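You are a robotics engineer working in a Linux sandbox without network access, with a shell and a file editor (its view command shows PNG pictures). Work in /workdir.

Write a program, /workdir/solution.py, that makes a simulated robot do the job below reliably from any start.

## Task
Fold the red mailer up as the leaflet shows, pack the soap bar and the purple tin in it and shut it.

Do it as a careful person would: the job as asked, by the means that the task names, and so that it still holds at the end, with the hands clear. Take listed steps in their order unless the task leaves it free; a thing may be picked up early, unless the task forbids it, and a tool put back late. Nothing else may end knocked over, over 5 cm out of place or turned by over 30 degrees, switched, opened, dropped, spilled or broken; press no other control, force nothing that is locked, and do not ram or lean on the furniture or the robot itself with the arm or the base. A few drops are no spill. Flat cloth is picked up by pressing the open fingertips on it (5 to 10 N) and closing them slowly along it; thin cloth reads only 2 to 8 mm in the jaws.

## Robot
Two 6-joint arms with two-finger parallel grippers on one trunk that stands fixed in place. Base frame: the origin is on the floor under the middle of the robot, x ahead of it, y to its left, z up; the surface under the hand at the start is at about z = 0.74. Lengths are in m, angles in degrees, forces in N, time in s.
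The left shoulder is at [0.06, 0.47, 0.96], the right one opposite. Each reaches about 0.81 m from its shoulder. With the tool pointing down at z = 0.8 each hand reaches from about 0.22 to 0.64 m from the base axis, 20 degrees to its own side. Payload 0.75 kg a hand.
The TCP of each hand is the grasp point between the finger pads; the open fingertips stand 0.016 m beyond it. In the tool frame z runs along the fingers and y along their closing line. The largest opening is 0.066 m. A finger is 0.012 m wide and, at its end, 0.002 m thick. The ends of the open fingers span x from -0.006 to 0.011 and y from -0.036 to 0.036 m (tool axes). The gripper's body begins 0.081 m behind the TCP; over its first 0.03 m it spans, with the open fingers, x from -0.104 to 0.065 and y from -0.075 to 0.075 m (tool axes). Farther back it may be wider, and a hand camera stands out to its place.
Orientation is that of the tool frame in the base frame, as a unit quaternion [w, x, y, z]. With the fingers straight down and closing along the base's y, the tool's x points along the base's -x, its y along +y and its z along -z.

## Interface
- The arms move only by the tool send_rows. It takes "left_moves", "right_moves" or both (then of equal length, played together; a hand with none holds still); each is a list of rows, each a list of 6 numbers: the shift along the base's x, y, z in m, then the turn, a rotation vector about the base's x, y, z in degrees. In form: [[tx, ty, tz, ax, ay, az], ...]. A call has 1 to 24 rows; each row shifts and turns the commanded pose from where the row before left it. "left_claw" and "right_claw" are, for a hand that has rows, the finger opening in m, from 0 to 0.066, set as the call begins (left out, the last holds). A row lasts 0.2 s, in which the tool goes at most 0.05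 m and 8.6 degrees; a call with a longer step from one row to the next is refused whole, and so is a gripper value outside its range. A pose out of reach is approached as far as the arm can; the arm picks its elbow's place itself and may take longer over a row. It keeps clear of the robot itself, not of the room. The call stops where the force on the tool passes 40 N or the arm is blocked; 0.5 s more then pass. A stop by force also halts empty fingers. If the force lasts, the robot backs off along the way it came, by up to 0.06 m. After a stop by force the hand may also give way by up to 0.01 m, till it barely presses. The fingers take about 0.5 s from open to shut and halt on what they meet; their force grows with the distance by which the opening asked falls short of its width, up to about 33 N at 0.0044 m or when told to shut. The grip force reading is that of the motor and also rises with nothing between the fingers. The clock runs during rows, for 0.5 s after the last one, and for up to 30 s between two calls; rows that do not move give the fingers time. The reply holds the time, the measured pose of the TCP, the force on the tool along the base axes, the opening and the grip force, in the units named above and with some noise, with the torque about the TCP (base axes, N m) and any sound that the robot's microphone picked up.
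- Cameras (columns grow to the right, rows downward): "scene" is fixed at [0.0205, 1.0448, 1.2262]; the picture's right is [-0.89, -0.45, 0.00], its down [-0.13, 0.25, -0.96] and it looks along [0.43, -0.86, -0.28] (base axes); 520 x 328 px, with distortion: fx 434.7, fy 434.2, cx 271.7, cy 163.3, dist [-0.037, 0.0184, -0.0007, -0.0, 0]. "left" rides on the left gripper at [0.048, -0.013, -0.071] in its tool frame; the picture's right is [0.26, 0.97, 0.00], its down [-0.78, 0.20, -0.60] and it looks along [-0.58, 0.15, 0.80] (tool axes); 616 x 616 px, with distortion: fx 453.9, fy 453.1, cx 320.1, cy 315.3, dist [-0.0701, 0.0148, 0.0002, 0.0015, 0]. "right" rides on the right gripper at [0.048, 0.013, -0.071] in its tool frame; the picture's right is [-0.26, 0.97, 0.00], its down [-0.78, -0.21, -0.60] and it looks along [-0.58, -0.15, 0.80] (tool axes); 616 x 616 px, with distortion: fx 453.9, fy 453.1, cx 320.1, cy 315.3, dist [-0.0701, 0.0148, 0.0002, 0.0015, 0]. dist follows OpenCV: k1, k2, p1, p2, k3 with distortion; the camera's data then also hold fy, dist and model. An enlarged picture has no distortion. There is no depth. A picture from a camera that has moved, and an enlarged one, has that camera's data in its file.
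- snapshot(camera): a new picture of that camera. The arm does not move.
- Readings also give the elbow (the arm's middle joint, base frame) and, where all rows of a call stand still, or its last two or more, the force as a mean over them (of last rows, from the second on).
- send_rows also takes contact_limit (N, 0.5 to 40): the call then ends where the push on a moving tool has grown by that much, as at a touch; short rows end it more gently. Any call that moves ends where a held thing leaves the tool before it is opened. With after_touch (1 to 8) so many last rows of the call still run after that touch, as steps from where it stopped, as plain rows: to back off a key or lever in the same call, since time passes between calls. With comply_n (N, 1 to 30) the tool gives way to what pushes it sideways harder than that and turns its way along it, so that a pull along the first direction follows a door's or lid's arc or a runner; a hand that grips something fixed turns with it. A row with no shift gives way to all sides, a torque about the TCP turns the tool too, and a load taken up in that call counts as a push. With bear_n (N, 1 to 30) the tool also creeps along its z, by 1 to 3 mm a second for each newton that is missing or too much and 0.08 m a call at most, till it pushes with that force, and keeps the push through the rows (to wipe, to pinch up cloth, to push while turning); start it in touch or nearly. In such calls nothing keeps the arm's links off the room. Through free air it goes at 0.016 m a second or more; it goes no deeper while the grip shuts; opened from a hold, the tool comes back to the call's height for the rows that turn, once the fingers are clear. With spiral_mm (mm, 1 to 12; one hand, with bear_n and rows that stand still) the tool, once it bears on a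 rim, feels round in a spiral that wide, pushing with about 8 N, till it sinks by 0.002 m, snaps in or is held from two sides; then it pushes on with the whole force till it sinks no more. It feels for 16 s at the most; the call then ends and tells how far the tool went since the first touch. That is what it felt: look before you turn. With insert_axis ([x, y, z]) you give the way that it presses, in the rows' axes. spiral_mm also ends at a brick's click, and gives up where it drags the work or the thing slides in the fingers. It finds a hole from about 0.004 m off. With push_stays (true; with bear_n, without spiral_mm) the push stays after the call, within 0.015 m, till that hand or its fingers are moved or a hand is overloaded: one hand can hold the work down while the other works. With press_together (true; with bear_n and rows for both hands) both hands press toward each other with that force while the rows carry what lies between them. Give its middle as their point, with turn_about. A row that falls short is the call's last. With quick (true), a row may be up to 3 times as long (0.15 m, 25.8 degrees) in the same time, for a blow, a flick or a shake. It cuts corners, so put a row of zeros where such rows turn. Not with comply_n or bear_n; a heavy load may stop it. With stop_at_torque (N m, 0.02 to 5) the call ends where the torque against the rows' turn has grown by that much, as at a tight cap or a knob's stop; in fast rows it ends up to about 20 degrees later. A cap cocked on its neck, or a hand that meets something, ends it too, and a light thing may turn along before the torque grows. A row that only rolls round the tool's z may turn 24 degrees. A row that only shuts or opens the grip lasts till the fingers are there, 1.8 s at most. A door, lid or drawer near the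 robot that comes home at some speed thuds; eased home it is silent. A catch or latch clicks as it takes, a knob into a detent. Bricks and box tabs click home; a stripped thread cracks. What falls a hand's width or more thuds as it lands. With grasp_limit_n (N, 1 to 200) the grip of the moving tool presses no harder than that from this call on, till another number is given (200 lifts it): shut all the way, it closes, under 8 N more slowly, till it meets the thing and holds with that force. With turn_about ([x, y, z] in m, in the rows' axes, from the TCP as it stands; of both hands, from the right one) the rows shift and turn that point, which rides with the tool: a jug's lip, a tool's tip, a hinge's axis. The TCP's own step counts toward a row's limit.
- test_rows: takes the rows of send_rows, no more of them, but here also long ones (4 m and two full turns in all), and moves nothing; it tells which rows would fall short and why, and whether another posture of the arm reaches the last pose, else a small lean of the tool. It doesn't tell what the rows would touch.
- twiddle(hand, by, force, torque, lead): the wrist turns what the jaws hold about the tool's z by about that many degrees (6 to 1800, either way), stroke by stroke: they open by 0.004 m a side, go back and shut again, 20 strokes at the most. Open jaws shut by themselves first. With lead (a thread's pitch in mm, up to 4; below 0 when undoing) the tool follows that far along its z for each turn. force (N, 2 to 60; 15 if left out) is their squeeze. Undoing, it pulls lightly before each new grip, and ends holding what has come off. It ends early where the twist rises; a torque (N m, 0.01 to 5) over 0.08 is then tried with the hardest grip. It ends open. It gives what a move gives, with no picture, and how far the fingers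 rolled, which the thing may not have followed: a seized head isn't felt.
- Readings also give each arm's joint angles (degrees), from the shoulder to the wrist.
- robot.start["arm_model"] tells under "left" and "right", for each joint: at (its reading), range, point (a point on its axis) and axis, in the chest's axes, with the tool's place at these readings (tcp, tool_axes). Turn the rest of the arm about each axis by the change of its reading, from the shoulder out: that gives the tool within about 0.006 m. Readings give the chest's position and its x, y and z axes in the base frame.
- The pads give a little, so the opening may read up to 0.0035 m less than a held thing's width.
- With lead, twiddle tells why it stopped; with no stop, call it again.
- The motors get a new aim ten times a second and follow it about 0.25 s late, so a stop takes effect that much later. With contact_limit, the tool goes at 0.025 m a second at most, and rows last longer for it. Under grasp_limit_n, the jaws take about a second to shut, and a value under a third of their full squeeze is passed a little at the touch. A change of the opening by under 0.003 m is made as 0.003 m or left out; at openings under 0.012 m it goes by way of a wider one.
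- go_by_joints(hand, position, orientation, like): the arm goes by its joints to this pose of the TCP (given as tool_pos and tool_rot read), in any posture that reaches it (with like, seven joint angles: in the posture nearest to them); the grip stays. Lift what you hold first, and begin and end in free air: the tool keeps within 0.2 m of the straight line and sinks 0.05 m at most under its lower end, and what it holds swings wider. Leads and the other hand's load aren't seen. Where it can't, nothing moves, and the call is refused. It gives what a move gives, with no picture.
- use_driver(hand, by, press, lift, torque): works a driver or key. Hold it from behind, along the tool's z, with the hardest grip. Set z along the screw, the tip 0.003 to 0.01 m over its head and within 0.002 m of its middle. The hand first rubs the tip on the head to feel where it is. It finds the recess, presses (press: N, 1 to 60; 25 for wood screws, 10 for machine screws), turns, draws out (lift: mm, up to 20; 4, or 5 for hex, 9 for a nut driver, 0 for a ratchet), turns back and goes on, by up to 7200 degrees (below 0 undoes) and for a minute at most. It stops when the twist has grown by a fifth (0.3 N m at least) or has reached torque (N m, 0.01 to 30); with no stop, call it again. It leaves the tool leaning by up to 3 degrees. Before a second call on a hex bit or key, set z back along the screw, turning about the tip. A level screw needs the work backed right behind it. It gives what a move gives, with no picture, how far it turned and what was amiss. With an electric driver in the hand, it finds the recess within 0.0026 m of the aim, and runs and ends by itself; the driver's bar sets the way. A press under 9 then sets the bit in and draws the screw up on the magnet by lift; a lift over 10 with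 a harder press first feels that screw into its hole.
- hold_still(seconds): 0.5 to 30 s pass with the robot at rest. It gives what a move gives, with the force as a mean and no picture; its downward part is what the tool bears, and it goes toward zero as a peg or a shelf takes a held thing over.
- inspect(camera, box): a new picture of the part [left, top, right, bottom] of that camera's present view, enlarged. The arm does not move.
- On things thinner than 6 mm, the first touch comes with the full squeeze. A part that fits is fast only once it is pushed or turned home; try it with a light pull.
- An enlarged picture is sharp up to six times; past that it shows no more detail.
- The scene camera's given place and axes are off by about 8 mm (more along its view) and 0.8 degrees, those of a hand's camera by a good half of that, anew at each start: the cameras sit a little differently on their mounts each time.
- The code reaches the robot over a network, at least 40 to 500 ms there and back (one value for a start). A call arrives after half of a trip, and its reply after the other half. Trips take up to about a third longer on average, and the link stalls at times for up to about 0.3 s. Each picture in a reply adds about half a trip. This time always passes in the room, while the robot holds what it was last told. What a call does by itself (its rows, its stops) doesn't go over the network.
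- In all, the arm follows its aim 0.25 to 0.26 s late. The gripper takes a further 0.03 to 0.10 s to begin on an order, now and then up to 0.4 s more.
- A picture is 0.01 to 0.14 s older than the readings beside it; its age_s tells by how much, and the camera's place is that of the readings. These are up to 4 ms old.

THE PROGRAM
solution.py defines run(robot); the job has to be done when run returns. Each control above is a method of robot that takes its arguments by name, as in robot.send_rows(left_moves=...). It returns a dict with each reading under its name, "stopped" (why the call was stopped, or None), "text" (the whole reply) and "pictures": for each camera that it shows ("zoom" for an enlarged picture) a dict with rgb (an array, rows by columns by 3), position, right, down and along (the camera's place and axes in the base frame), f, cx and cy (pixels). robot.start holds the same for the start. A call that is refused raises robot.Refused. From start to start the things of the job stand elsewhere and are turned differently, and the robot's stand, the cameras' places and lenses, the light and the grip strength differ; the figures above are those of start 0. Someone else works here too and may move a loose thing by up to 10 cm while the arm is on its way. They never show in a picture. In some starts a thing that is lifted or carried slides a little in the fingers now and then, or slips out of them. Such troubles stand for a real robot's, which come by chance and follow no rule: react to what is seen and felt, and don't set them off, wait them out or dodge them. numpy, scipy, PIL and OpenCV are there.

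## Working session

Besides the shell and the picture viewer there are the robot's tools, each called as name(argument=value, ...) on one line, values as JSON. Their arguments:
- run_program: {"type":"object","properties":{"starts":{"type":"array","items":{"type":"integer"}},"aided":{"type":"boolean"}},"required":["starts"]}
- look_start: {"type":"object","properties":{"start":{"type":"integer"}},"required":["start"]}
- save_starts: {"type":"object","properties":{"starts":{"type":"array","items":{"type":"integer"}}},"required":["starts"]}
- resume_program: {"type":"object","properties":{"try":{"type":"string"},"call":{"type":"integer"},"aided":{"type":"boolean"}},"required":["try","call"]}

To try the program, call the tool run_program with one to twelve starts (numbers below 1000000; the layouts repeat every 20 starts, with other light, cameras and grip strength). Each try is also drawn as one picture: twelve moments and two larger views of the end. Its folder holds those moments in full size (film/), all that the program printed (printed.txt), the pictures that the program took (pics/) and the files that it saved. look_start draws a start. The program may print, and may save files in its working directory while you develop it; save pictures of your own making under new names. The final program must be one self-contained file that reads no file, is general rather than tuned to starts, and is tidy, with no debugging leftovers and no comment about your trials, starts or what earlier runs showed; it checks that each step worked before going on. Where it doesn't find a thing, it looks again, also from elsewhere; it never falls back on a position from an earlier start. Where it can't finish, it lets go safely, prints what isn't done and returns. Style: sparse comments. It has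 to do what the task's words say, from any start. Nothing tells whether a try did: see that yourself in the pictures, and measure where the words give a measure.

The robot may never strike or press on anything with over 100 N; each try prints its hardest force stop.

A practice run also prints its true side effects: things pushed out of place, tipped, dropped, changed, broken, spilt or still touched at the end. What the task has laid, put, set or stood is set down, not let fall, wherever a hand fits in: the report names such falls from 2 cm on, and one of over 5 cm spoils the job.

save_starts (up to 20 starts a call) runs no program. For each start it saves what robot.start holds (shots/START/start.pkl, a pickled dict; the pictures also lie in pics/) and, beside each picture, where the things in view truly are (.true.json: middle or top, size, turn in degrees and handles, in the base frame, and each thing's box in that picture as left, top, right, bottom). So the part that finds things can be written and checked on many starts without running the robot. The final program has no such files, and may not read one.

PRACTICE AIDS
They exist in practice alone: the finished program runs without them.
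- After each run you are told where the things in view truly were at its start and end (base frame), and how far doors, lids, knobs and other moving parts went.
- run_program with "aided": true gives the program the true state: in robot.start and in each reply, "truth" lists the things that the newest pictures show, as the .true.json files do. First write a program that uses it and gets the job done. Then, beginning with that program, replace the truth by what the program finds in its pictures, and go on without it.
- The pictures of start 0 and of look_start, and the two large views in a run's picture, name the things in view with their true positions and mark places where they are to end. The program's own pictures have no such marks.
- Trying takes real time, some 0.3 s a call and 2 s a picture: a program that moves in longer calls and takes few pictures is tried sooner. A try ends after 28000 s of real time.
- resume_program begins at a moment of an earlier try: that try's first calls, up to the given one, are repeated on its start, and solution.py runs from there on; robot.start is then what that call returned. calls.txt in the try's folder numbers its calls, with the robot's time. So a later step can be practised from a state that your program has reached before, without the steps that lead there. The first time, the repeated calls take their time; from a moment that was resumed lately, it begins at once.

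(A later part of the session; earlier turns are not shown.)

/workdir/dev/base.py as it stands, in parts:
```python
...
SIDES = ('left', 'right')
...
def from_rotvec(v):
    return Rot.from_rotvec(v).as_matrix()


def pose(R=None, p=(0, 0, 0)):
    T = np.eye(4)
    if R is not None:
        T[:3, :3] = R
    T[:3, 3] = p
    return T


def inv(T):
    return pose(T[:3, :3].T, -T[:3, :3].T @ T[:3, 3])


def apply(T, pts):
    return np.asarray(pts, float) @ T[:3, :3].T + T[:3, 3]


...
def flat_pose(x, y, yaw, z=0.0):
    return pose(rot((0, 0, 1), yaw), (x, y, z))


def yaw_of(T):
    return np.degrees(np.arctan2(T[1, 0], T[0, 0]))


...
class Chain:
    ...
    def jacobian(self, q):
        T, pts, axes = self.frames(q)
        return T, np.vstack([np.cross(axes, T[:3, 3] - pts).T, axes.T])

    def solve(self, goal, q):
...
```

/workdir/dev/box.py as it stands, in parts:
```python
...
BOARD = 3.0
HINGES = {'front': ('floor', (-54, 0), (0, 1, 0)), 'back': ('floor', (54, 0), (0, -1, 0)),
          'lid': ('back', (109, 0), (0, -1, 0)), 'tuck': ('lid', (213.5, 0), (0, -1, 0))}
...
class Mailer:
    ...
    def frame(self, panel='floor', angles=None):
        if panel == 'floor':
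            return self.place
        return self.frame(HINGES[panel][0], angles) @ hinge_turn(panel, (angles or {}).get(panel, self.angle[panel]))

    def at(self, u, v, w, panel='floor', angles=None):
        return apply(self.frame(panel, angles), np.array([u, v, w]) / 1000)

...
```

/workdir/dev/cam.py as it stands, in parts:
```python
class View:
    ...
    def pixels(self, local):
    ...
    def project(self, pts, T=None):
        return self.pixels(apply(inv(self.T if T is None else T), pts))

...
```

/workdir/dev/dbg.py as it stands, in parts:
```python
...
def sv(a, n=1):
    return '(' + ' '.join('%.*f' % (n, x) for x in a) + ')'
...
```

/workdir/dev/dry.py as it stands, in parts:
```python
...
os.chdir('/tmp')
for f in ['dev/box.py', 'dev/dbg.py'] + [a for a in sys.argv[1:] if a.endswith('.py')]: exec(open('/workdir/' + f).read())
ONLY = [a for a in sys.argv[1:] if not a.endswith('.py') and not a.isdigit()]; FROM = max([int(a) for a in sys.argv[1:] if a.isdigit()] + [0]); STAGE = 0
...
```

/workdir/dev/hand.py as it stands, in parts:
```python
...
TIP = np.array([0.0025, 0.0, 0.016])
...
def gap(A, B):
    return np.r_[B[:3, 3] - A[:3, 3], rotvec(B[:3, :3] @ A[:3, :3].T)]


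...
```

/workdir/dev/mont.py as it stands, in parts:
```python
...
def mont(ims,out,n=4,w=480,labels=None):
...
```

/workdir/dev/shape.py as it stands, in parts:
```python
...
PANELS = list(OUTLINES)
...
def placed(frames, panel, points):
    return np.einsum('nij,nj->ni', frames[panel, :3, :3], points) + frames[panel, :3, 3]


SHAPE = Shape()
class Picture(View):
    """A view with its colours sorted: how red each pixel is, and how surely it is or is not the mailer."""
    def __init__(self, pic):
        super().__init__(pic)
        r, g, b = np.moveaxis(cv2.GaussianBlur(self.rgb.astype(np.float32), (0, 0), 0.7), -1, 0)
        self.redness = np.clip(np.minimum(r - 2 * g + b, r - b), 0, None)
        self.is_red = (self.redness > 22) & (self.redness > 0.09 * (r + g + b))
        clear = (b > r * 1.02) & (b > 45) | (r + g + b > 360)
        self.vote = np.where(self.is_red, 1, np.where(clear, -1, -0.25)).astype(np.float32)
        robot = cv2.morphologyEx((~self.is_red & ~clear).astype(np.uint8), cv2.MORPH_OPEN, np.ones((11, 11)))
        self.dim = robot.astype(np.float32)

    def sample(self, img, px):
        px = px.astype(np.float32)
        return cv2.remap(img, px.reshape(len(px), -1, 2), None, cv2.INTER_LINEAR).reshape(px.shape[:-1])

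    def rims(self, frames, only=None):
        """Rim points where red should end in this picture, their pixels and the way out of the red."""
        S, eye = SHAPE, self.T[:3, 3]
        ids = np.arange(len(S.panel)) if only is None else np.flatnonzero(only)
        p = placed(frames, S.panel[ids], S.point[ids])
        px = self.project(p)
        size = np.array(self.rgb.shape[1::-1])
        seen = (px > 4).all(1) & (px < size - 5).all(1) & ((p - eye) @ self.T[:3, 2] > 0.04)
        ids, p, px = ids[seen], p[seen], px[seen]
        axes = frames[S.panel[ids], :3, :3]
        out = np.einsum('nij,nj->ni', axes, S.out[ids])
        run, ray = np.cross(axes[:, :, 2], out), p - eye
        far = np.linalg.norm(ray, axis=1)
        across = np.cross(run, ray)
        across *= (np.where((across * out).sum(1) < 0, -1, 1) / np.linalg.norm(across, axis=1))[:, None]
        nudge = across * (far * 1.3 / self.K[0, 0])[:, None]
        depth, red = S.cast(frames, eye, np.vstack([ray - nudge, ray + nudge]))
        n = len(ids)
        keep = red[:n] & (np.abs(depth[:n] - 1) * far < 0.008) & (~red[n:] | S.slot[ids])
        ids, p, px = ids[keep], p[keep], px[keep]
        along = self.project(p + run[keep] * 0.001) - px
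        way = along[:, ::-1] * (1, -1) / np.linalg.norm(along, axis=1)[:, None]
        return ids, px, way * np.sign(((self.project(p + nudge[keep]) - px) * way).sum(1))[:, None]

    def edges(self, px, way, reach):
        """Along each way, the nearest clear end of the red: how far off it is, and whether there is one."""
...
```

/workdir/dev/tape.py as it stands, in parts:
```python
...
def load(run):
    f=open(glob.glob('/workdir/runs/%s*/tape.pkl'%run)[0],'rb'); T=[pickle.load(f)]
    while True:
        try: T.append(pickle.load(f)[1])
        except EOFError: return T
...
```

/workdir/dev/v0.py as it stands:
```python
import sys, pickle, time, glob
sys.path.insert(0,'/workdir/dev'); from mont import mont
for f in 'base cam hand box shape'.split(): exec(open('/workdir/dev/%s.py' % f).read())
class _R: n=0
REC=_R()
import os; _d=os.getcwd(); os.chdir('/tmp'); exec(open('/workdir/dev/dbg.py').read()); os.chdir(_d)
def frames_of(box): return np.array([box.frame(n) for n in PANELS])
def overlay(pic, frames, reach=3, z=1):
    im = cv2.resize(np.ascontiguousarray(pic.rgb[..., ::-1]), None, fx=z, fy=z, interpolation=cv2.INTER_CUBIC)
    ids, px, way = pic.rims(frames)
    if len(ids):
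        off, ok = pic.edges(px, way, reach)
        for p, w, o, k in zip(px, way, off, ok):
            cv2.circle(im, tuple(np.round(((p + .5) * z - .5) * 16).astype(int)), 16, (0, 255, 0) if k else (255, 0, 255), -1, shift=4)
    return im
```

View /workdir/pics/a.png

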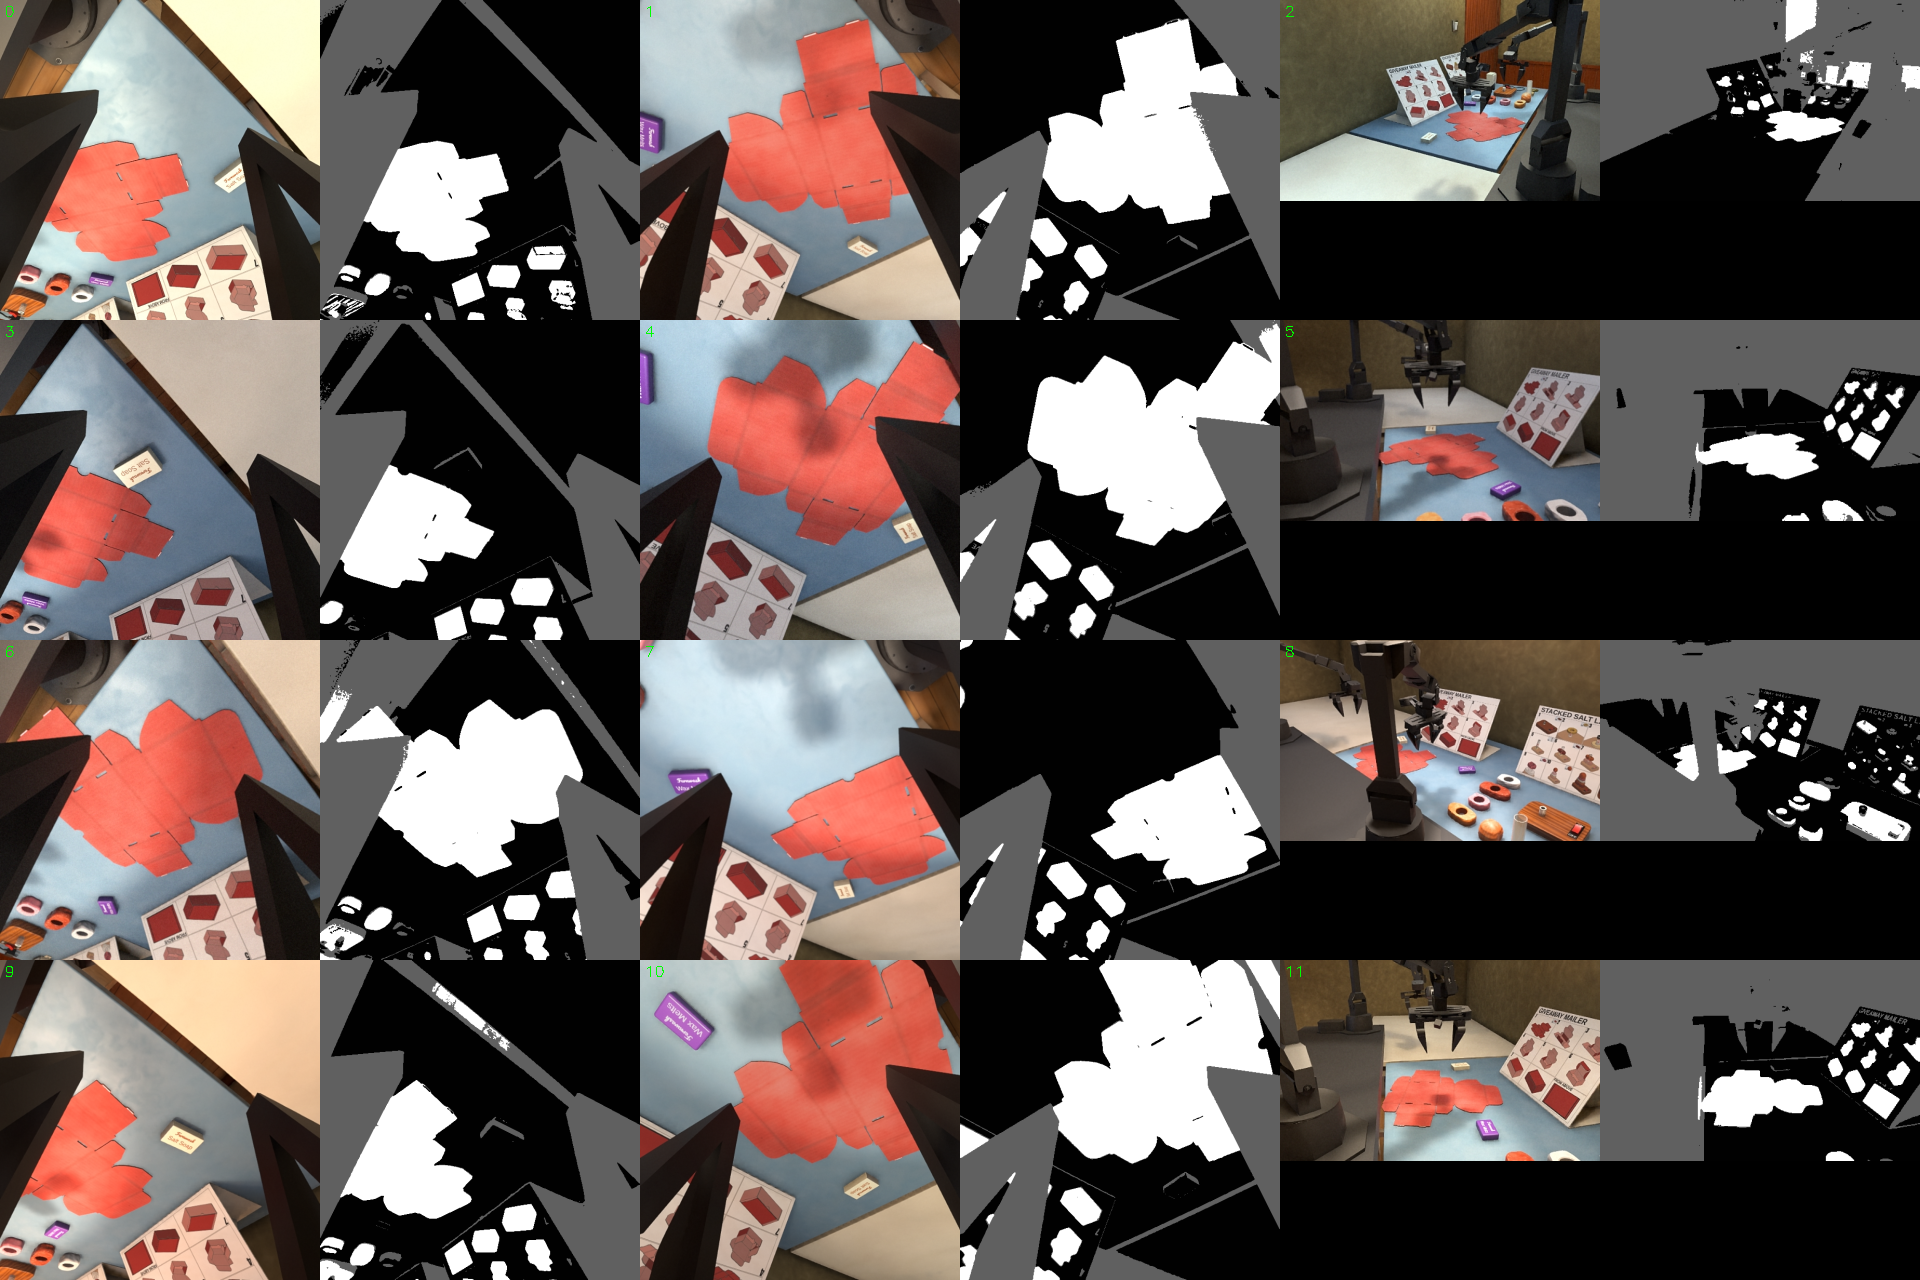

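```bash
cd /workdir; python3 - <<'EOF'
s=open('dev/shape.py').read()
s=s.replace("""        robot = cv2.morphologyEx((~self.is_red & ~clear).astype(np.uint8), cv2.MORPH_OPEN, np.ones((11, 11)))
        self.dim = robot.astype(np.float32)
""","""        self.open = np.ones(r.shape, np.float32)

    def hide(self, points):
        \"\"\"Leave out what lies behind a convex part of the robot.\"\"\"
        local = apply(inv(self.T), points)
        local = (local[:, None] + (local - local[:, None]) * np.linspace(0, 1, 9)[:, None, None, None]).reshape(-1, 3)
        local = local[local[:, 2] > 0.012]
        if len(local):
            cv2.fillConvexPoly(self.open, cv2.convexHull(np.round(self.pixels(local)).astype(np.int32)), 0)
            self.vote *= self.open
""")
s=s.replace("""        size = np.array(self.rgb.shape[1::-1])
        seen = (px > 4).all(1) & (px < size - 5).all(1) & ((p - eye) @ self.T[:3, 2] > 0.04)
""","""        seen = (self.sample(self.open, px) > 0.99) & ((p - eye) @ self.T[:3, 2] > 0.04)
        if not seen.any():
            return ids[seen], px[seen], px[seen]
""")
s=s.replace("""        size = np.array(self.rgb.shape[1::-1])
        good &= ((line > 0) & (line < size - 1)).all(-1)[:, 12:]
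""","""        good &= self.sample(self.open, line)[:, 12:] > 0.99
""")
s=s.replace("""        px = px.astype(np.float32)
        return cv2.remap(img, px.reshape(len(px), -1, 2), None, cv2.INTER_LINEAR).reshape(px.shape[:-1])""",
"""        if not px.size:
            return np.zeros(px.shape[:-1])
        return cv2.remap(img, px.astype(np.float32).reshape(len(px), -1, 2), None, cv2.INTER_LINEAR).reshape(px.shape[:-1])""")
s+='''

def moved(T, d):
    return pose(from_rotvec(d[3:]) @ T[:3, :3], T[:3, 3] + d[:3])


def carried_by(hinge):
    """Which panels turn with a crease."""
    def rides(panel):
        return panel == hinge or panel != 'floor' and rides(HINGES[panel][0])
    return np.array([rides(panel) for panel in PANELS])


def search(box, pictures, radius, turn):
    """Put the mailer where it covers most red, within `radius` and `turn` of where it was."""
    points = apply(inv(box.place), placed(box.frames(), *SHAPE.inside))

    def scores(places, votes):
        c, s = np.cos(places[:, 2:]), np.sin(places[:, 2:])
        world = np.stack([places[:, :1] + c * points[:, 0] - s * points[:, 1], places[:, 1:2] + s * points[:, 0] + c * points[:, 1],
                          np.broadcast_to(points[:, 2] + box.place[2, 3], (len(places), len(points)))], -1)
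        return sum(pic.sample(vote, pic.project(world)).sum(1) for pic, vote in zip(pictures, votes))

    def around(place, reach, step, swing, notch):
        line, turns = np.arange(-reach, reach + 1e-6, step), np.radians(np.arange(-swing, swing + 1e-6, notch))
        return place + np.stack(np.meshgrid(line, line, turns), -1).reshape(-1, 3)
    votes = [cv2.blur(pic.vote, (9, 9)) for pic in pictures]
    places = around((*box.place[:2, 3], np.radians(yaw_of(box.place))), radius, 0.025, turn, 15)
    score = np.concatenate([scores(part, votes) for part in np.array_split(places, len(places) // 500 + 1)])
    best = []
    for place in places[np.argsort(-score)[:8]]:
        for step in (0.012, 0.006, 0.003):
            near = around(place, 2 * step, step, 1000 * step, 500 * step)
            score = scores(near, votes)
            place = near[score.argmax()]
        best.append((score.max(), *place))
    _, x, y, yaw = max(best)
    box.place = flat_pose(x, y, np.degrees(yaw), box.place[2, 3])


def refine(box, pictures, reaches, place=0.0, angles=None, camera=(0.001, 0.2)):
    """Fit the rims to the edges of the red. The sizes say how far place, creases and cameras may be off.

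    Returns what the edges tell about these unknowns, and the share of the rims that was found.
    """
    angles = angles or {}
    spread = np.r_[np.array([1, 1, 10]) * max(place, 1e-7), np.radians(list(angles.values())),
                   np.tile(np.repeat([camera[0], np.radians(camera[1])], 3), len(pictures))]
    total, first = np.zeros(len(spread)), 3 + len(angles)
    for reach in reaches:
        frames, rows, offs, weights, tried = box.frames(), [], [], [], 0
        for k, pic in enumerate(pictures):
            ids, px, way = pic.rims(frames)
            if len(ids) < 5:
                continue
            off, found = pic.edges(px, way, reach)
            tried += len(ids)
            ids, px, way, off = ids[found], px[found], way[found], off[found]
            p = placed(frames, SHAPE.panel[ids], SHAPE.point[ids])
            slope = np.stack([((pic.project(p + d) - px) * way).sum(1) for d in np.eye(3) * 1e-4], 1) / 1e-4
            J = np.zeros((len(ids), len(spread)))
            J[:, :2], J[:, 2] = slope[:, :2], np.cross(p - box.place[:3, 3], slope)[:, 2]
            for j, name in enumerate(angles):
                point, axis = box.crease(name)
                J[:, 3 + j] = np.cross(p - point, slope) @ axis * carried_by(name)[SHAPE.panel[ids]]
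            J[:, first + 6 * k:first + 6 * k + 6] = -np.c_[slope, np.cross(p - pic.T[:3, 3], slope)]
            rows.append(J), offs.append(off), weights.append(1 / (2 + (np.linalg.norm(slope, axis=1) * 0.0006) ** 2))
        if not rows:
            return np.zeros((len(spread),) * 2), 0.0
        J, off, weight = np.vstack(rows), np.concatenate(offs), np.concatenate(weights)
        step = np.zeros(len(spread))
        for scale in np.array([0.6, 0.4, 0.25, 0.25]) * reach:
            w = weight / (1 + ((off - J @ step) / max(scale, 0.8)) ** 2) ** 2
            told = J.T @ (J * w[:, None])
            step = np.linalg.solve(told + np.diag(spread ** -2), J.T @ (w * off) - total / spread ** 2)
        total += step
        box.place = moved(box.place, np.r_[step[:2], 0, 0, 0, step[2]])
        for name, d in zip(angles, step[3:]):
            box.angle[name] += np.degrees(d)
        for pic, d in zip(pictures, step[first:].reshape(-1, 6)):
            pic.T = moved(pic.T, d)
    return told, (np.abs(off - J @ step) < 1.5).sum() / tried
'''
open('dev/shape.py','w').write(s)
s=open('dev/box.py').read()
s=s.replace("""    def at(self""","""    def frames(self):
        return np.array([self.frame(panel) for panel in PANELS])

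    def crease(self, name):
        T, (_, (u, v), axis) = self.frame(name), HINGES[name]
        return apply(T, np.array([u, v, BOARD / 2]) / 1000), T[:3, :3] @ axis

    def at(self""")
open('dev/box.py','w').write(s)
EOF
cat >> dev/v0.py <<'EOF'
def fingers(width, margin):
    h = width * 500
    for s in (1, -1):
        yield np.array([(x + np.sign(x) * margin, s * (h + y + m), z) for xs, ys, z in (((-4, 9), (0, 2.5), 16.5 + margin), ((-19, 23), (4, 23), -30), ((-25, 28), (6, 27), -60)) for x in xs for y, m in zip(ys, (-margin, margin))]) / 1000
EOF
cat > dev/v2.py <<'EOF'
exec(open('/workdir/dev/v0.py').read())
ims=[]
for st in (0,2,7,8,18,29):
    start, out = pickle.load(open('runs/050_start%d/views.pkl'%st,'rb'))
    tp=np.load('dev/true_poses.npy')[st%20]; B=flat_pose(tp[0],tp[1],np.degrees(tp[2]),.74)
    P=[Picture(r['pic']) for r in out]
    for p,r in zip(P,out):
        if r['side']!='scene':
            for f in fingers(.066,4): p.hide(apply(r['read'],f))
    box=Mailer(flat_pose(.37,0,0,.74)); t=time.time()
    search(box,[P[0],P[1],P[-1]],.2,180); d=inv(B)@box.place
    print(st,'search',sv(d[:2,3]*1000),'%.1f'%yaw_of(d),'%.1fs'%(time.time()-t))
    res=[]; last={}
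    for p,r in zip(P,out):
        t=time.time()
        if r['side'] in last: p.T=last[r['side']][0]@p.read@last[r['side']][1]
        told,share=refine(box,[p],(40,30,20,12,8,5,3,3),camera=(.01,3))
        print('%s%.2f'%(r['side'][0],share),end=' ')
        if r['side'] not in last: last[r['side']]=(pose(None,(p.T-p.read)[:3,3]),pose(p.read[:3,:3].T@p.T[:3,:3]))
        res.append(dict(side=r['side'],M=inv(box.place)@p.T,told=told[3:,3:],share=share,q=r.get('q'),read=r.get('read'),cam=p.read,sense=r.get('sense')))
        if st==int(sys.argv[1]): ims.append(overlay(p,box.frames())*(.5+.5*p.open[...,None]))
    print('%.2fs'%(time.time()-t))
    pickle.dump((start,box.place,B,res),open('/tmp/cal%d.pkl'%st,'wb'))
mont([i.astype(np.uint8) for i in ims[:12]],'pics/a.png',4,480)
EOF
python3 dev/v2.py 2
```

```text
0 search (-9.2 -19.6) 3.1 0.4s
l0.89 r0.72 l0.75 r0.90 l0.82 r0.91 l0.87 r0.81 l0.85 r0.70 l0.80 r0.68 l0.74 r0.79 l0.76 r0.83 l0.87 r0.83 l0.78 r0.82 l0.77 r0.69 l0.83 r0.69 s0.76 0.08s
2 search (12.7 -2.3) -1.9 0.3s
l0.97 r0.82 l0.19 r0.95 l0.82 r0.87 l0.82 r0.77 l0.78 r0.91 l0.86 r0.85 l0.77 r0.76 l0.09 r0.86 l0.84 r0.76 l0.06 r0.93 l0.91 r0.68 l0.89 r0.84 s0.76 0.09s
7 search (-6.7 13.3) 1.3 0.3s
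l0.74 r0.85 l0.76 r0.75 l0.76 r0.81 l0.75 r0.72 l0.82 r0.82 l0.64 r0.70 l0.61 r0.92 l0.62 r0.67 l0.76 r0.81 l0.66 r0.08 l0.63 r0.65 l0.63 r0.65 s0.27 0.07s
8 search (14.3 -7.4) 0.8 0.3s
l0.83 r0.13 l0.98 r0.00 l0.83 r0.02 l0.81 r0.05 l0.71 r0.10 l0.71 r0.05 l0.77 r0.05 l0.82 r0.75 l0.75 r0.85 l0.96 r0.83 l0.73 r0.12 l0.85 r0.95 s0.48 0.08s
18 search (-6.3 -7.9) 0.2 0.2s
l0.74 r0.99 l0.94 r0.99 l0.93 r0.85 l0.85 r0.85 l0.84 r0.87 l0.76 r0.86 l0.87 r0.74 l0.84 r0.66 l0.72 r0.78 l0.83 r0.08 l0.77 r0.84 l0.78 r0.90 s0.82 0.08s
29 search (-7.2 12.9) -1.2 0.2s
l0.84 r0.83 l0.89 r0.88 l0.81 r0.84 l0.75 r0.88 l0.97 r0.80 l0.80 r0.99 l0.83 r0.79 l0.66 r0.82 l0.76 r0.70 l0.66 r0.82 l0.73 r0.86 l0.65 r0.69 s0.86 0.08s
```

View /workdir/pics/a.png

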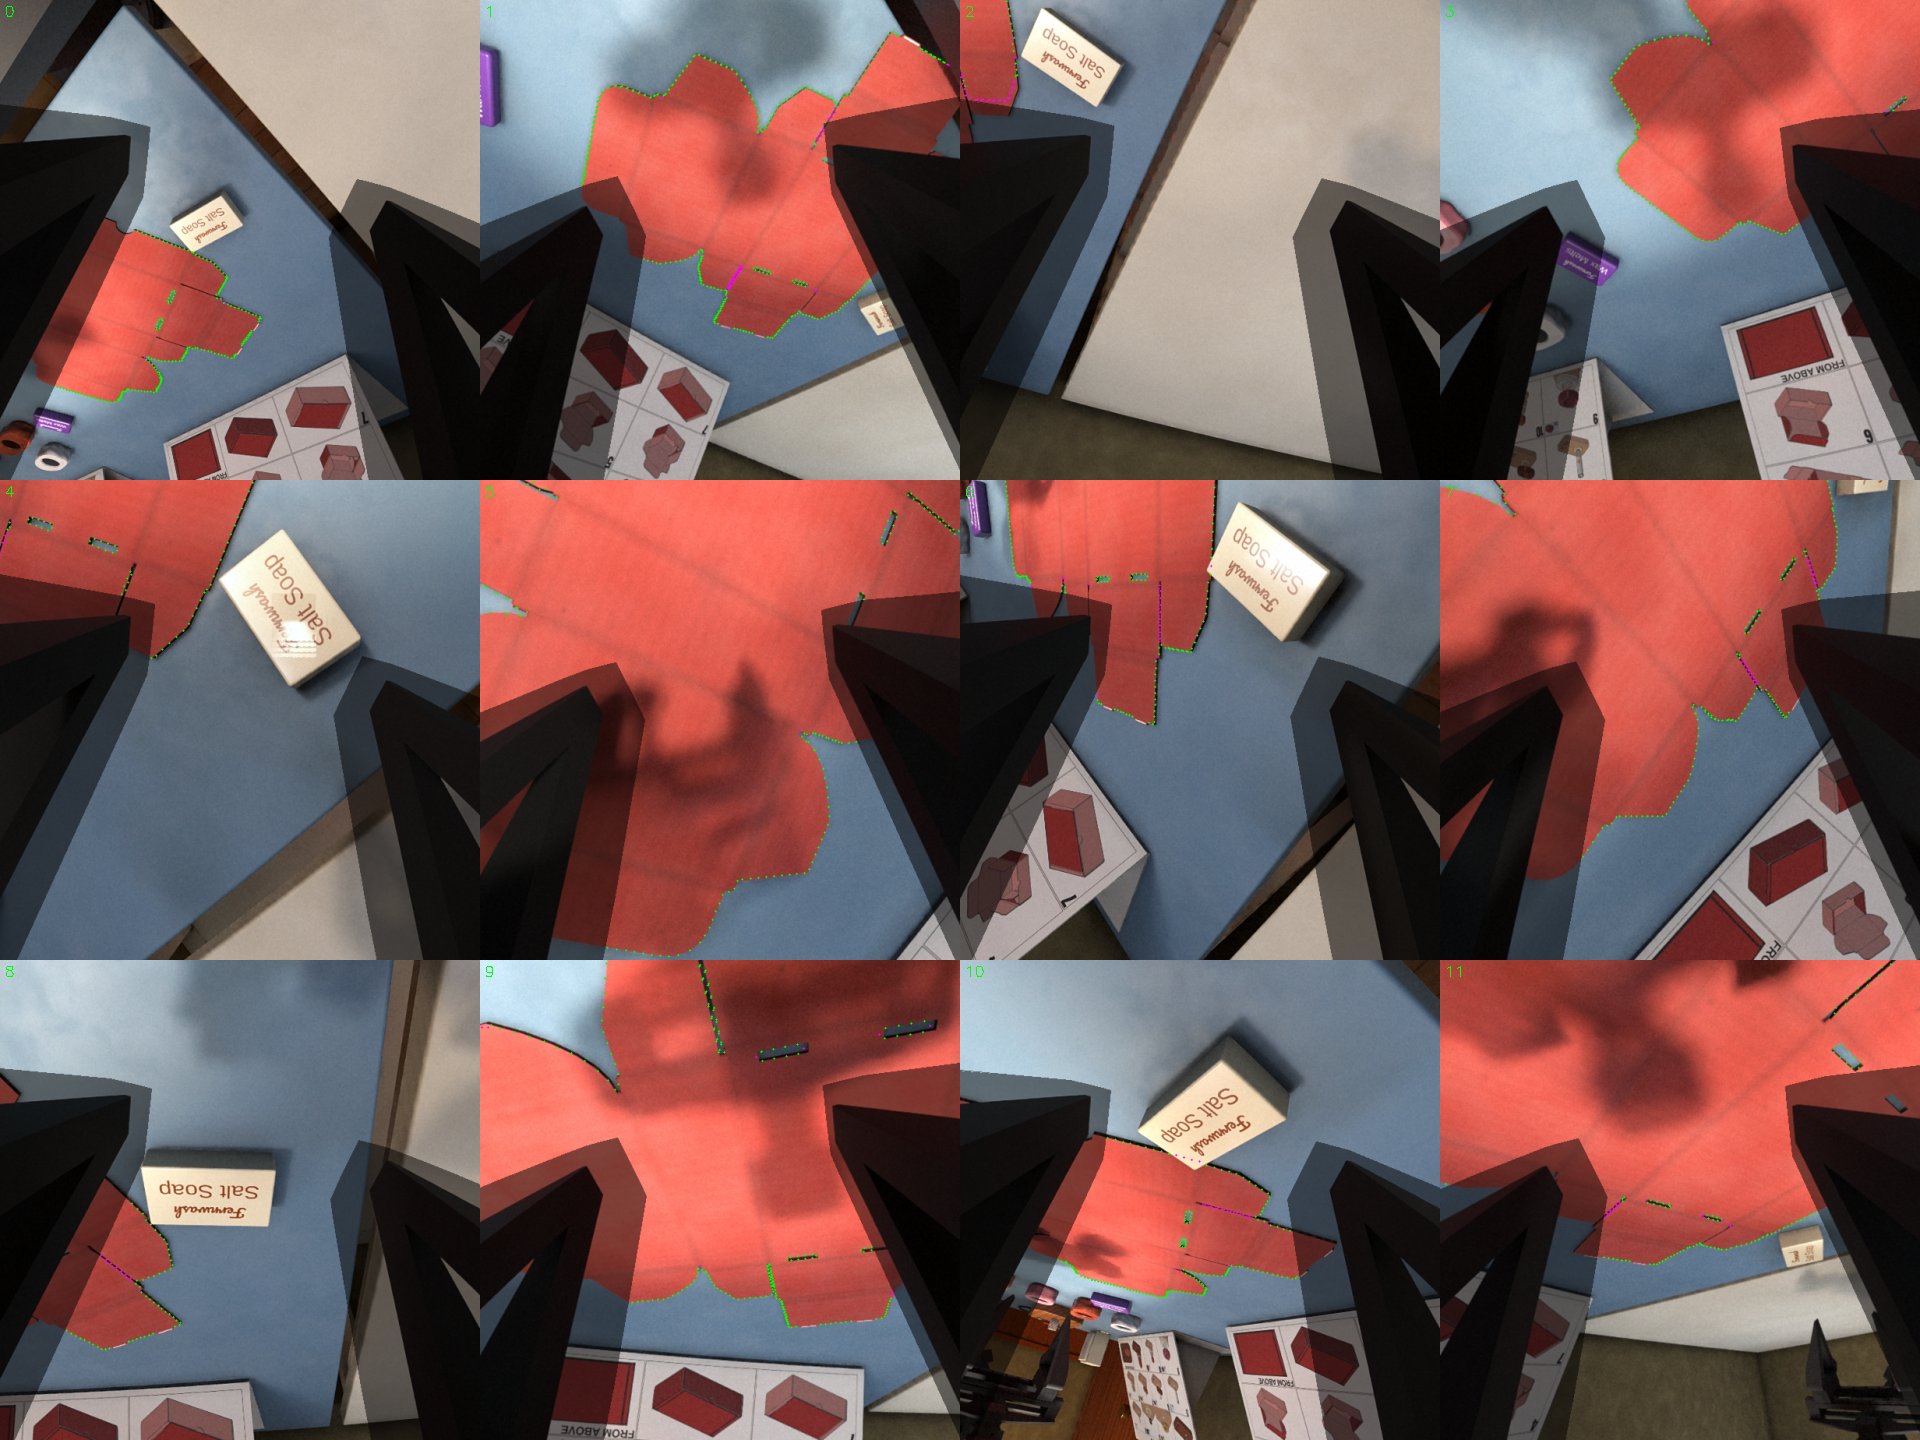

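```bash
cd /workdir; cat > dev/v3.py <<'EOF'
exec(open('/workdir/dev/v0.py').read())
from scipy.optimize import least_squares
MODELS={'off+cam':[3]*6+[.5]*3+[4]*3+[1e-4]*6+[1e-4]*6+[1e-4]*6,'+base':[3]*6+[.5]*3+[4]*3+[.3]*3+[3]*3+[1e-4]*12,'+sag':[3]*6+[.5]*3+[4]*3+[1e-4]*6+[1e-4,.3,.3,1,1,1e-4]+[1e-4]*6,'+play':[3]*6+[.5]*3+[4]*3+[1e-4]*12+[.15]*6,
 'all':[3]*6+[.5]*3+[4]*3+[.3]*3+[3]*3+[1e-4,.3,.3,1,1,1e-4]+[.15]*6}
for st in (0,2,7,8,18,29):
    start,B0,Bt,res=pickle.load(open('/tmp/cal%d.pkl'%st,'rb'))
    CH={s:Chain(start,s) for s in SIDES}; D=[]
    for r in res:
        if r['side']=='scene' or r['share']<.5: continue
        ch=CH[r['side']]; F,J=ch.jacobian(r['q']); _,pts,axes=ch.frames(r['q'])
        Jc=J.copy(); Jc[:3]+=np.cross(J[3:].T,r['cam'][:3,3]-F[:3,3]).T
        cov=np.linalg.inv(r['told']+np.eye(6)*1e-3)*2+Jc@Jc.T*np.radians(.05)**2+np.diag([2e-4]*3+[3e-4]*3)**2
        masses=[(0.8,(pts[1]+pts[2])/2,1),(0.4,(pts[2]+pts[3])/2,2),(0.4,(pts[3]+pts[4])/2,3),(0.9,pts[4]+0.09*F[:3,2],4)]
        tau=np.array([sum(np.cross(c-pts[j],[0,0,-9.8*m_])@axes[j] for m_,c,k in masses if k>=j) for j in range(6)])
        D.append((r['side'],r['q'],tau,r['sense'],B0@r['M'],np.linalg.cholesky(np.linalg.inv(cov)).T,inv(F)@r['cam']))
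    for name,sd in MODELS.items():
        sd=np.r_[sd,sd,30,30,5,.01]
        def errs(x):
            B=flat_pose(B0[0,3]+x[60]/1000,B0[1,3]+x[61]/1000,yaw_of(B0)+x[62],.74+x[63]/1000); o=[]
            for s,q,tau,sense,T,W,C in D:
                y=x[:30] if s=='left' else x[30:60]; p0=CH[s].point[0]
                C=C@pose(from_rotvec(np.radians(y[6:9])),y[9:12]/1000)
                M=B0@inv(B)@pose(None,p0)@pose(from_rotvec(np.radians(y[12:15])),y[15:18]/1000)@pose(None,-p0)@CH[s].frames(q+y[:6]+y[18:24]*tau+y[24:30]*sense)[0]@C
                o.append((W@gap(T,M),(apply(M@inv(C),TIP)-apply(T@inv(C),TIP))*1000))
            return o,B
        s=least_squares(lambda y:np.r_[np.concatenate([e[0] for e in errs(y*sd)[0]]),y],np.zeros(64),method='lm',max_nfev=400)
        x=s.x*sd; o,B=errs(x); e=np.array([e[1] for e in o]); d=inv(Bt)@B
        print(st,'%-8s'%name,'n%d cost %4.0f'%(len(D),s.cost),'tip',sv(np.median(abs(e),0)),'box',sv(d[:2,3]*1000),'%.2f'%yaw_of(d),'L',sv(x[:6]),sv(x[9:12]),'R',sv(x[30:36]),sv(x[39:42]), (sv(x[18:24],2)+sv(x[48:54],2)) if name=='+sag' else (sv(x[24:30],2)+sv(x[54:60],2)) if name=='+play' else (sv(x[12:18])+sv(x[42:48])) if name=='+base' else '')
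EOF
python3 dev/v3.py
```

```text
0 off+cam  n24 cost   44 tip (0.6 0.4 0.6) box (3.8 1.8) 0.38 L (0.3 0.2 -0.5 -0.3 -0.8 -1.8) (-2.6 3.4 -3.8) R (0.6 -0.1 0.1 -1.5 -1.3 3.1) (4.5 1.4 -2.0) 
0 +base    n24 cost   37 tip (0.4 0.3 0.6) box (4.3 1.2) 0.21 L (0.1 0.3 -0.5 -0.4 -0.8 -2.1) (-2.3 3.0 -3.6) R (0.4 -0.0 0.3 -1.5 -1.3 3.0) (4.5 2.3 -3.5) (-0.0 0.1 -0.0 -0.1 -1.8 1.5)(0.1 -0.4 0.0 -0.1 1.7 -2.5)
0 +sag     n24 cost   43 tip (0.5 0.4 0.6) box (4.0 2.5) 0.47 L (0.2 0.2 -0.6 -0.3 -0.8 -1.8) (-2.7 3.4 -3.8) R (0.6 0.2 0.1 -1.6 -1.3 3.0) (4.5 1.6 -2.1) (0.00 0.00 0.03 0.11 -0.04 0.00)(0.00 -0.03 -0.05 -0.22 -0.24 0.00)
0 +play    n24 cost   41 tip (0.6 0.4 0.7) box (4.1 1.7) 0.37 L (0.3 0.3 -0.6 -0.3 -0.7 -1.8) (-2.6 3.6 -4.0) R (0.5 -0.2 0.1 -1.5 -1.4 3.1) (4.6 1.3 -1.7) (-0.04 -0.03 -0.01 -0.03 0.03 -0.04)(0.03 0.02 0.03 0.04 -0.03 0.06)
0 all      n24 cost   35 tip (0.3 0.3 0.7) box (4.6 1.4) 0.21 L (0.1 0.6 -0.9 -0.4 -0.8 -2.1) (-2.2 3.1 -3.7) R (0.3 -0.1 0.3 -1.5 -1.3 3.0) (4.6 2.4 -3.5) 
2 off+cam  n21 cost   33 tip (0.5 0.2 1.0) box (-4.1 3.4) 0.93 L (-1.1 0.4 -0.5 1.3 2.7 2.5) (-1.3 1.2 4.6) R (1.1 -0.0 -0.1 -0.2 -2.2 -0.5) (5.4 -1.0 5.2) 
2 +base    n21 cost   28 tip (0.5 0.2 0.8) box (-3.5 3.3) 0.86 L (-1.2 0.1 -0.5 1.2 2.7 2.4) (-1.5 1.3 5.7) R (1.0 -0.5 0.0 -0.2 -2.1 -0.5) (5.4 -0.7 4.9) (-0.1 0.3 0.0 0.3 -0.5 0.3)(-0.1 0.3 0.0 -0.2 0.3 -1.2)
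2 +sag     n21 cost   29 tip (0.5 0.2 0.9) box (-4.8 3.8) 0.98 L (-1.2 0.2 -0.6 1.3 2.7 2.5) (-1.2 1.2 4.5) R (1.2 0.4 -0.2 -0.2 -2.1 -0.5) (5.4 -1.1 5.3) (0.00 0.01 0.06 0.23 -0.12 0.00)(0.00 -0.05 -0.01 0.20 -0.19 0.00)
2 +play    n21 cost   28 tip (0.4 0.2 1.0) box (-3.9 3.1) 0.87 L (-1.1 0.4 -0.6 1.3 2.7 2.5) (-1.2 1.4 4.5) R (1.1 -0.0 0.0 -0.2 -2.2 -0.4) (5.4 -1.0 4.9) (-0.04 -0.02 -0.04 -0.04 0.00 -0.05)(-0.02 0.06 0.01 -0.05 0.00 -0.00)
2 all      n21 cost   24 tip (0.4 0.2 0.6) box (-4.6 3.8) 0.95 L (-1.2 -0.0 -0.6 1.3 2.6 2.4) (-1.5 1.6 4.8) R (1.1 0.3 -0.2 -0.2 -2.1 -0.5) (5.4 -1.1 5.4) 
7 off+cam  n23 cost   51 tip (0.6 0.5 0.6) box (-2.0 1.0) -0.17 L (1.5 -0.1 0.2 -3.5 -0.4 0.9) (-4.0 -3.5 7.1) R (1.4 -0.1 0.2 -3.2 -0.0 2.2) (-2.4 5.3 1.2) 
7 +base    n23 cost   41 tip (0.7 0.4 0.6) box (-1.0 1.0) -0.07 L (1.2 -0.2 0.4 -3.5 -0.4 0.8) (-3.8 -3.5 6.7) R (1.1 0.1 0.1 -3.2 0.0 1.8) (-3.1 4.7 0.7) (0.1 -0.0 -0.0 -0.1 -2.5 -0.1)(-0.2 -0.1 0.0 0.0 2.6 1.4)
7 +sag     n23 cost   50 tip (0.6 0.5 0.6) box (-2.3 1.2) -0.15 L (1.5 -0.2 0.3 -3.5 -0.4 1.0) (-4.0 -3.6 7.4) R (1.4 -0.1 0.1 -3.2 -0.0 2.2) (-2.4 5.2 1.2) (0.00 -0.00 0.01 0.25 0.01 0.00)(0.00 -0.00 0.02 0.09 0.10 0.00)
7 +play    n23 cost   50 tip (0.7 0.4 0.6) box (-2.2 1.3) -0.18 L (1.5 -0.2 0.3 -3.5 -0.4 0.9) (-4.0 -3.6 7.3) R (1.4 -0.0 0.1 -3.2 -0.0 2.2) (-2.4 5.4 1.0) (0.01 0.01 0.03 -0.02 0.01 0.01)(-0.03 0.01 0.01 -0.03 0.01 -0.02)
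7 all      n23 cost   38 tip (0.5 0.4 0.6) box (-0.9 1.9) -0.01 L (1.1 -0.3 0.4 -3.5 -0.4 0.7) (-3.8 -4.0 7.3) R (1.2 0.6 -0.3 -3.2 0.0 1.8) (-3.1 4.5 0.7) 
8 off+cam  n16 cost   36 tip (0.5 0.8 1.0) box (4.2 -2.9) 0.73 L (-1.2 -0.3 0.2 2.3 0.0 -0.8) (-0.5 2.2 -1.7) R (0.9 -0.3 0.3 0.3 -3.5 -2.7) (-0.3 0.2 9.1) 
8 +base    n16 cost   30 tip (0.6 0.5 0.8) box (4.9 -2.8) 0.57 L (-1.3 -0.4 0.3 2.1 -0.0 -1.0) (-0.6 2.6 -1.8) R (0.9 -0.4 0.3 0.3 -3.4 -2.5) (0.0 0.3 9.0) (-0.3 0.2 0.0 0.1 -0.1 -0.6)(-0.1 -0.0 0.0 -0.1 0.2 -0.8)
8 +sag     n16 cost   32 tip (0.5 0.5 1.2) box (3.5 -3.5) 0.60 L (-1.2 0.3 0.2 2.2 0.1 -0.9) (-0.6 2.3 -1.8) R (0.8 -0.6 0.3 0.3 -3.4 -2.6) (-0.1 0.1 8.9) (0.00 -0.06 -0.05 -0.09 -0.56 0.00)(0.00 0.03 0.02 0.11 0.34 0.00)
8 +play    n16 cost   33 tip (0.6 0.7 0.9) box (4.3 -3.3) 0.77 L (-1.2 -0.2 0.2 2.3 -0.1 -0.9) (-0.5 2.4 -2.0) R (0.9 -0.2 0.2 0.3 -3.4 -2.7) (-0.5 0.2 8.8) (-0.04 0.05 -0.00 -0.03 -0.05 -0.02)(-0.02 0.00 0.00 -0.01 0.01 -0.05)
8 all      n16 cost   27 tip (0.7 0.5 1.0) box (3.6 -3.6) 0.50 L (-1.2 0.4 -0.1 2.2 -0.1 -1.0) (-0.7 2.4 -1.7) R (0.8 -0.8 0.3 0.3 -3.3 -2.5) (-0.1 0.5 8.3) 
18 off+cam  n23 cost   51 tip (0.6 0.5 0.8) box (1.9 -1.9) -0.05 L (0.7 -0.0 -0.1 -1.3 0.5 2.6) (-5.8 -0.6 4.8) R (0.9 0.0 -0.0 -2.2 0.5 0.2) (2.0 4.5 0.9) 
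18 +base    n23 cost   33 tip (0.4 0.4 0.7) box (1.0 -0.9) -0.04 L (0.4 0.4 -0.1 -1.3 0.5 2.3) (-5.3 -0.7 3.8) R (0.6 0.3 -0.0 -2.2 0.6 -0.1) (1.3 4.4 0.2) (0.0 -0.4 -0.0 -0.0 -2.8 0.8)(-0.1 -0.3 0.0 0.0 2.9 0.4)
18 +sag     n23 cost   50 tip (0.5 0.5 0.8) box (1.7 -1.6) -0.06 L (0.7 0.1 -0.1 -1.3 0.5 2.5) (-5.8 -0.4 4.6) R (0.8 0.1 -0.1 -2.2 0.5 0.2) (1.9 4.6 0.8) (0.00 -0.00 -0.03 -0.18 0.00 0.00)(0.00 0.00 0.01 -0.12 0.18 0.00)
18 +play    n23 cost   47 tip (0.6 0.4 0.7) box (2.0 -1.8) -0.09 L (0.8 0.0 -0.1 -1.3 0.5 2.6) (-5.8 -0.4 4.6) R (0.9 0.1 0.0 -2.2 0.4 0.2) (2.2 4.8 0.6) (0.01 0.01 0.01 0.07 0.00 0.03)(-0.02 0.05 0.00 0.03 -0.04 0.03)
18 all      n23 cost   30 tip (0.3 0.4 0.6) box (0.8 -0.7) -0.09 L (0.4 0.4 -0.2 -1.3 0.6 2.2) (-5.3 -0.7 3.7) R (0.6 0.4 -0.3 -2.1 0.5 -0.0) (1.5 4.4 -0.1) 
29 off+cam  n24 cost   37 tip (0.4 0.6 1.1) box (6.7 3.0) -0.01 L (1.1 0.1 -0.1 -2.4 -2.2 -3.8) (-1.7 -0.2 10.5) R (0.3 0.0 -0.1 -0.3 -1.9 0.5) (-1.2 -2.2 -0.4) 
29 +base    n24 cost   34 tip (0.4 0.5 1.0) box (6.8 3.6) -0.09 L (0.9 -0.0 0.1 -2.5 -2.2 -4.1) (-1.5 -0.1 10.0) R (0.1 -0.2 0.0 -0.3 -1.8 0.4) (-1.3 -2.0 -1.1) (-0.1 0.0 -0.0 -0.1 -2.1 -0.3)(-0.1 0.0 0.0 -0.0 2.2 -1.0)
29 +sag     n24 cost   33 tip (0.4 0.7 1.1) box (5.6 1.7) -0.15 L (1.3 0.3 -0.1 -2.4 -2.2 -3.8) (-1.9 -0.3 10.9) R (0.3 -0.7 0.1 -0.2 -1.9 0.6) (-1.1 -2.6 -0.1) (0.00 -0.03 -0.02 0.16 -0.23 0.00)(0.00 0.05 0.05 0.47 0.03 0.00)
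29 +play    n24 cost   35 tip (0.4 0.6 1.2) box (6.5 2.7) -0.04 L (1.2 0.1 -0.1 -2.3 -2.2 -3.8) (-1.7 -0.0 10.2) R (0.3 -0.0 0.0 -0.2 -1.9 0.5) (-1.1 -2.2 -0.6) (-0.05 0.00 0.00 -0.05 0.02 -0.05)(-0.01 -0.01 -0.04 -0.02 -0.05 0.03)
29 all      n24 cost   29 tip (0.5 0.7 0.9) box (5.8 2.0) -0.25 L (1.0 0.4 -0.1 -2.4 -2.2 -4.1) (-1.5 -0.0 9.9) R (0.1 -1.0 0.4 -0.2 -2.0 0.5) (-1.1 -2.0 -1.1) 
```

```bash
cd /workdir; cat > dev/v4.py <<'EOF'
src=open('/workdir/dev/v3.py').read().replace("for name,sd in MODELS.items():","for name,sd in list(MODELS.items())[:1]:").split("        print(st")[0]
src+='''
        start, out = pickle.load(open('runs/050_start%d/views.pkl'%st,'rb'))
        for side,y in (('left',x[:30]),('right',x[30:60])):
            R=[r for r in out if r['side']==side]
            g=np.sort(np.array([r['pic']['rgb'].astype(float).sum(-1) for r in R]),0)[2]
            v=View(R[0]['pic']); v.T=inv(R[0]['read'])@v.read@pose(from_rotvec(np.radians(y[6:9])),y[9:12]/1000)
            for s_ in (1,-1):
                c=v.project(np.array([2.5,s_*33,14])/1000); k=4; r_=40
                M=np.array([[k,0,-k*(c[0]-r_)],[0,k,-k*(c[1]-r_)]])
                im=cv2.warpAffine(np.clip(g*.6,0,255).astype(np.uint8),M,(2*r_*k,2*r_*k),flags=cv2.INTER_CUBIC); im=np.dstack([im]*3)
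                for xx in (-4,9):
                    for yy in (33,35.5):
                        p=v.project(np.array([xx,s_*yy,16.5])/1000); cv2.circle(im,tuple(int(a) for a in M@[*p,1]),3,(0,0,255),-1)
                IM[(side,s_)].append(im)
'''
IM={(a,b):[] for a in ('left','right') for b in (1,-1)}
exec(src)
mont(sum(IM.values(),[]),'pics/a.png',6,260)
EOF
python3 dev/v4.py
```

```text
(no output)
```

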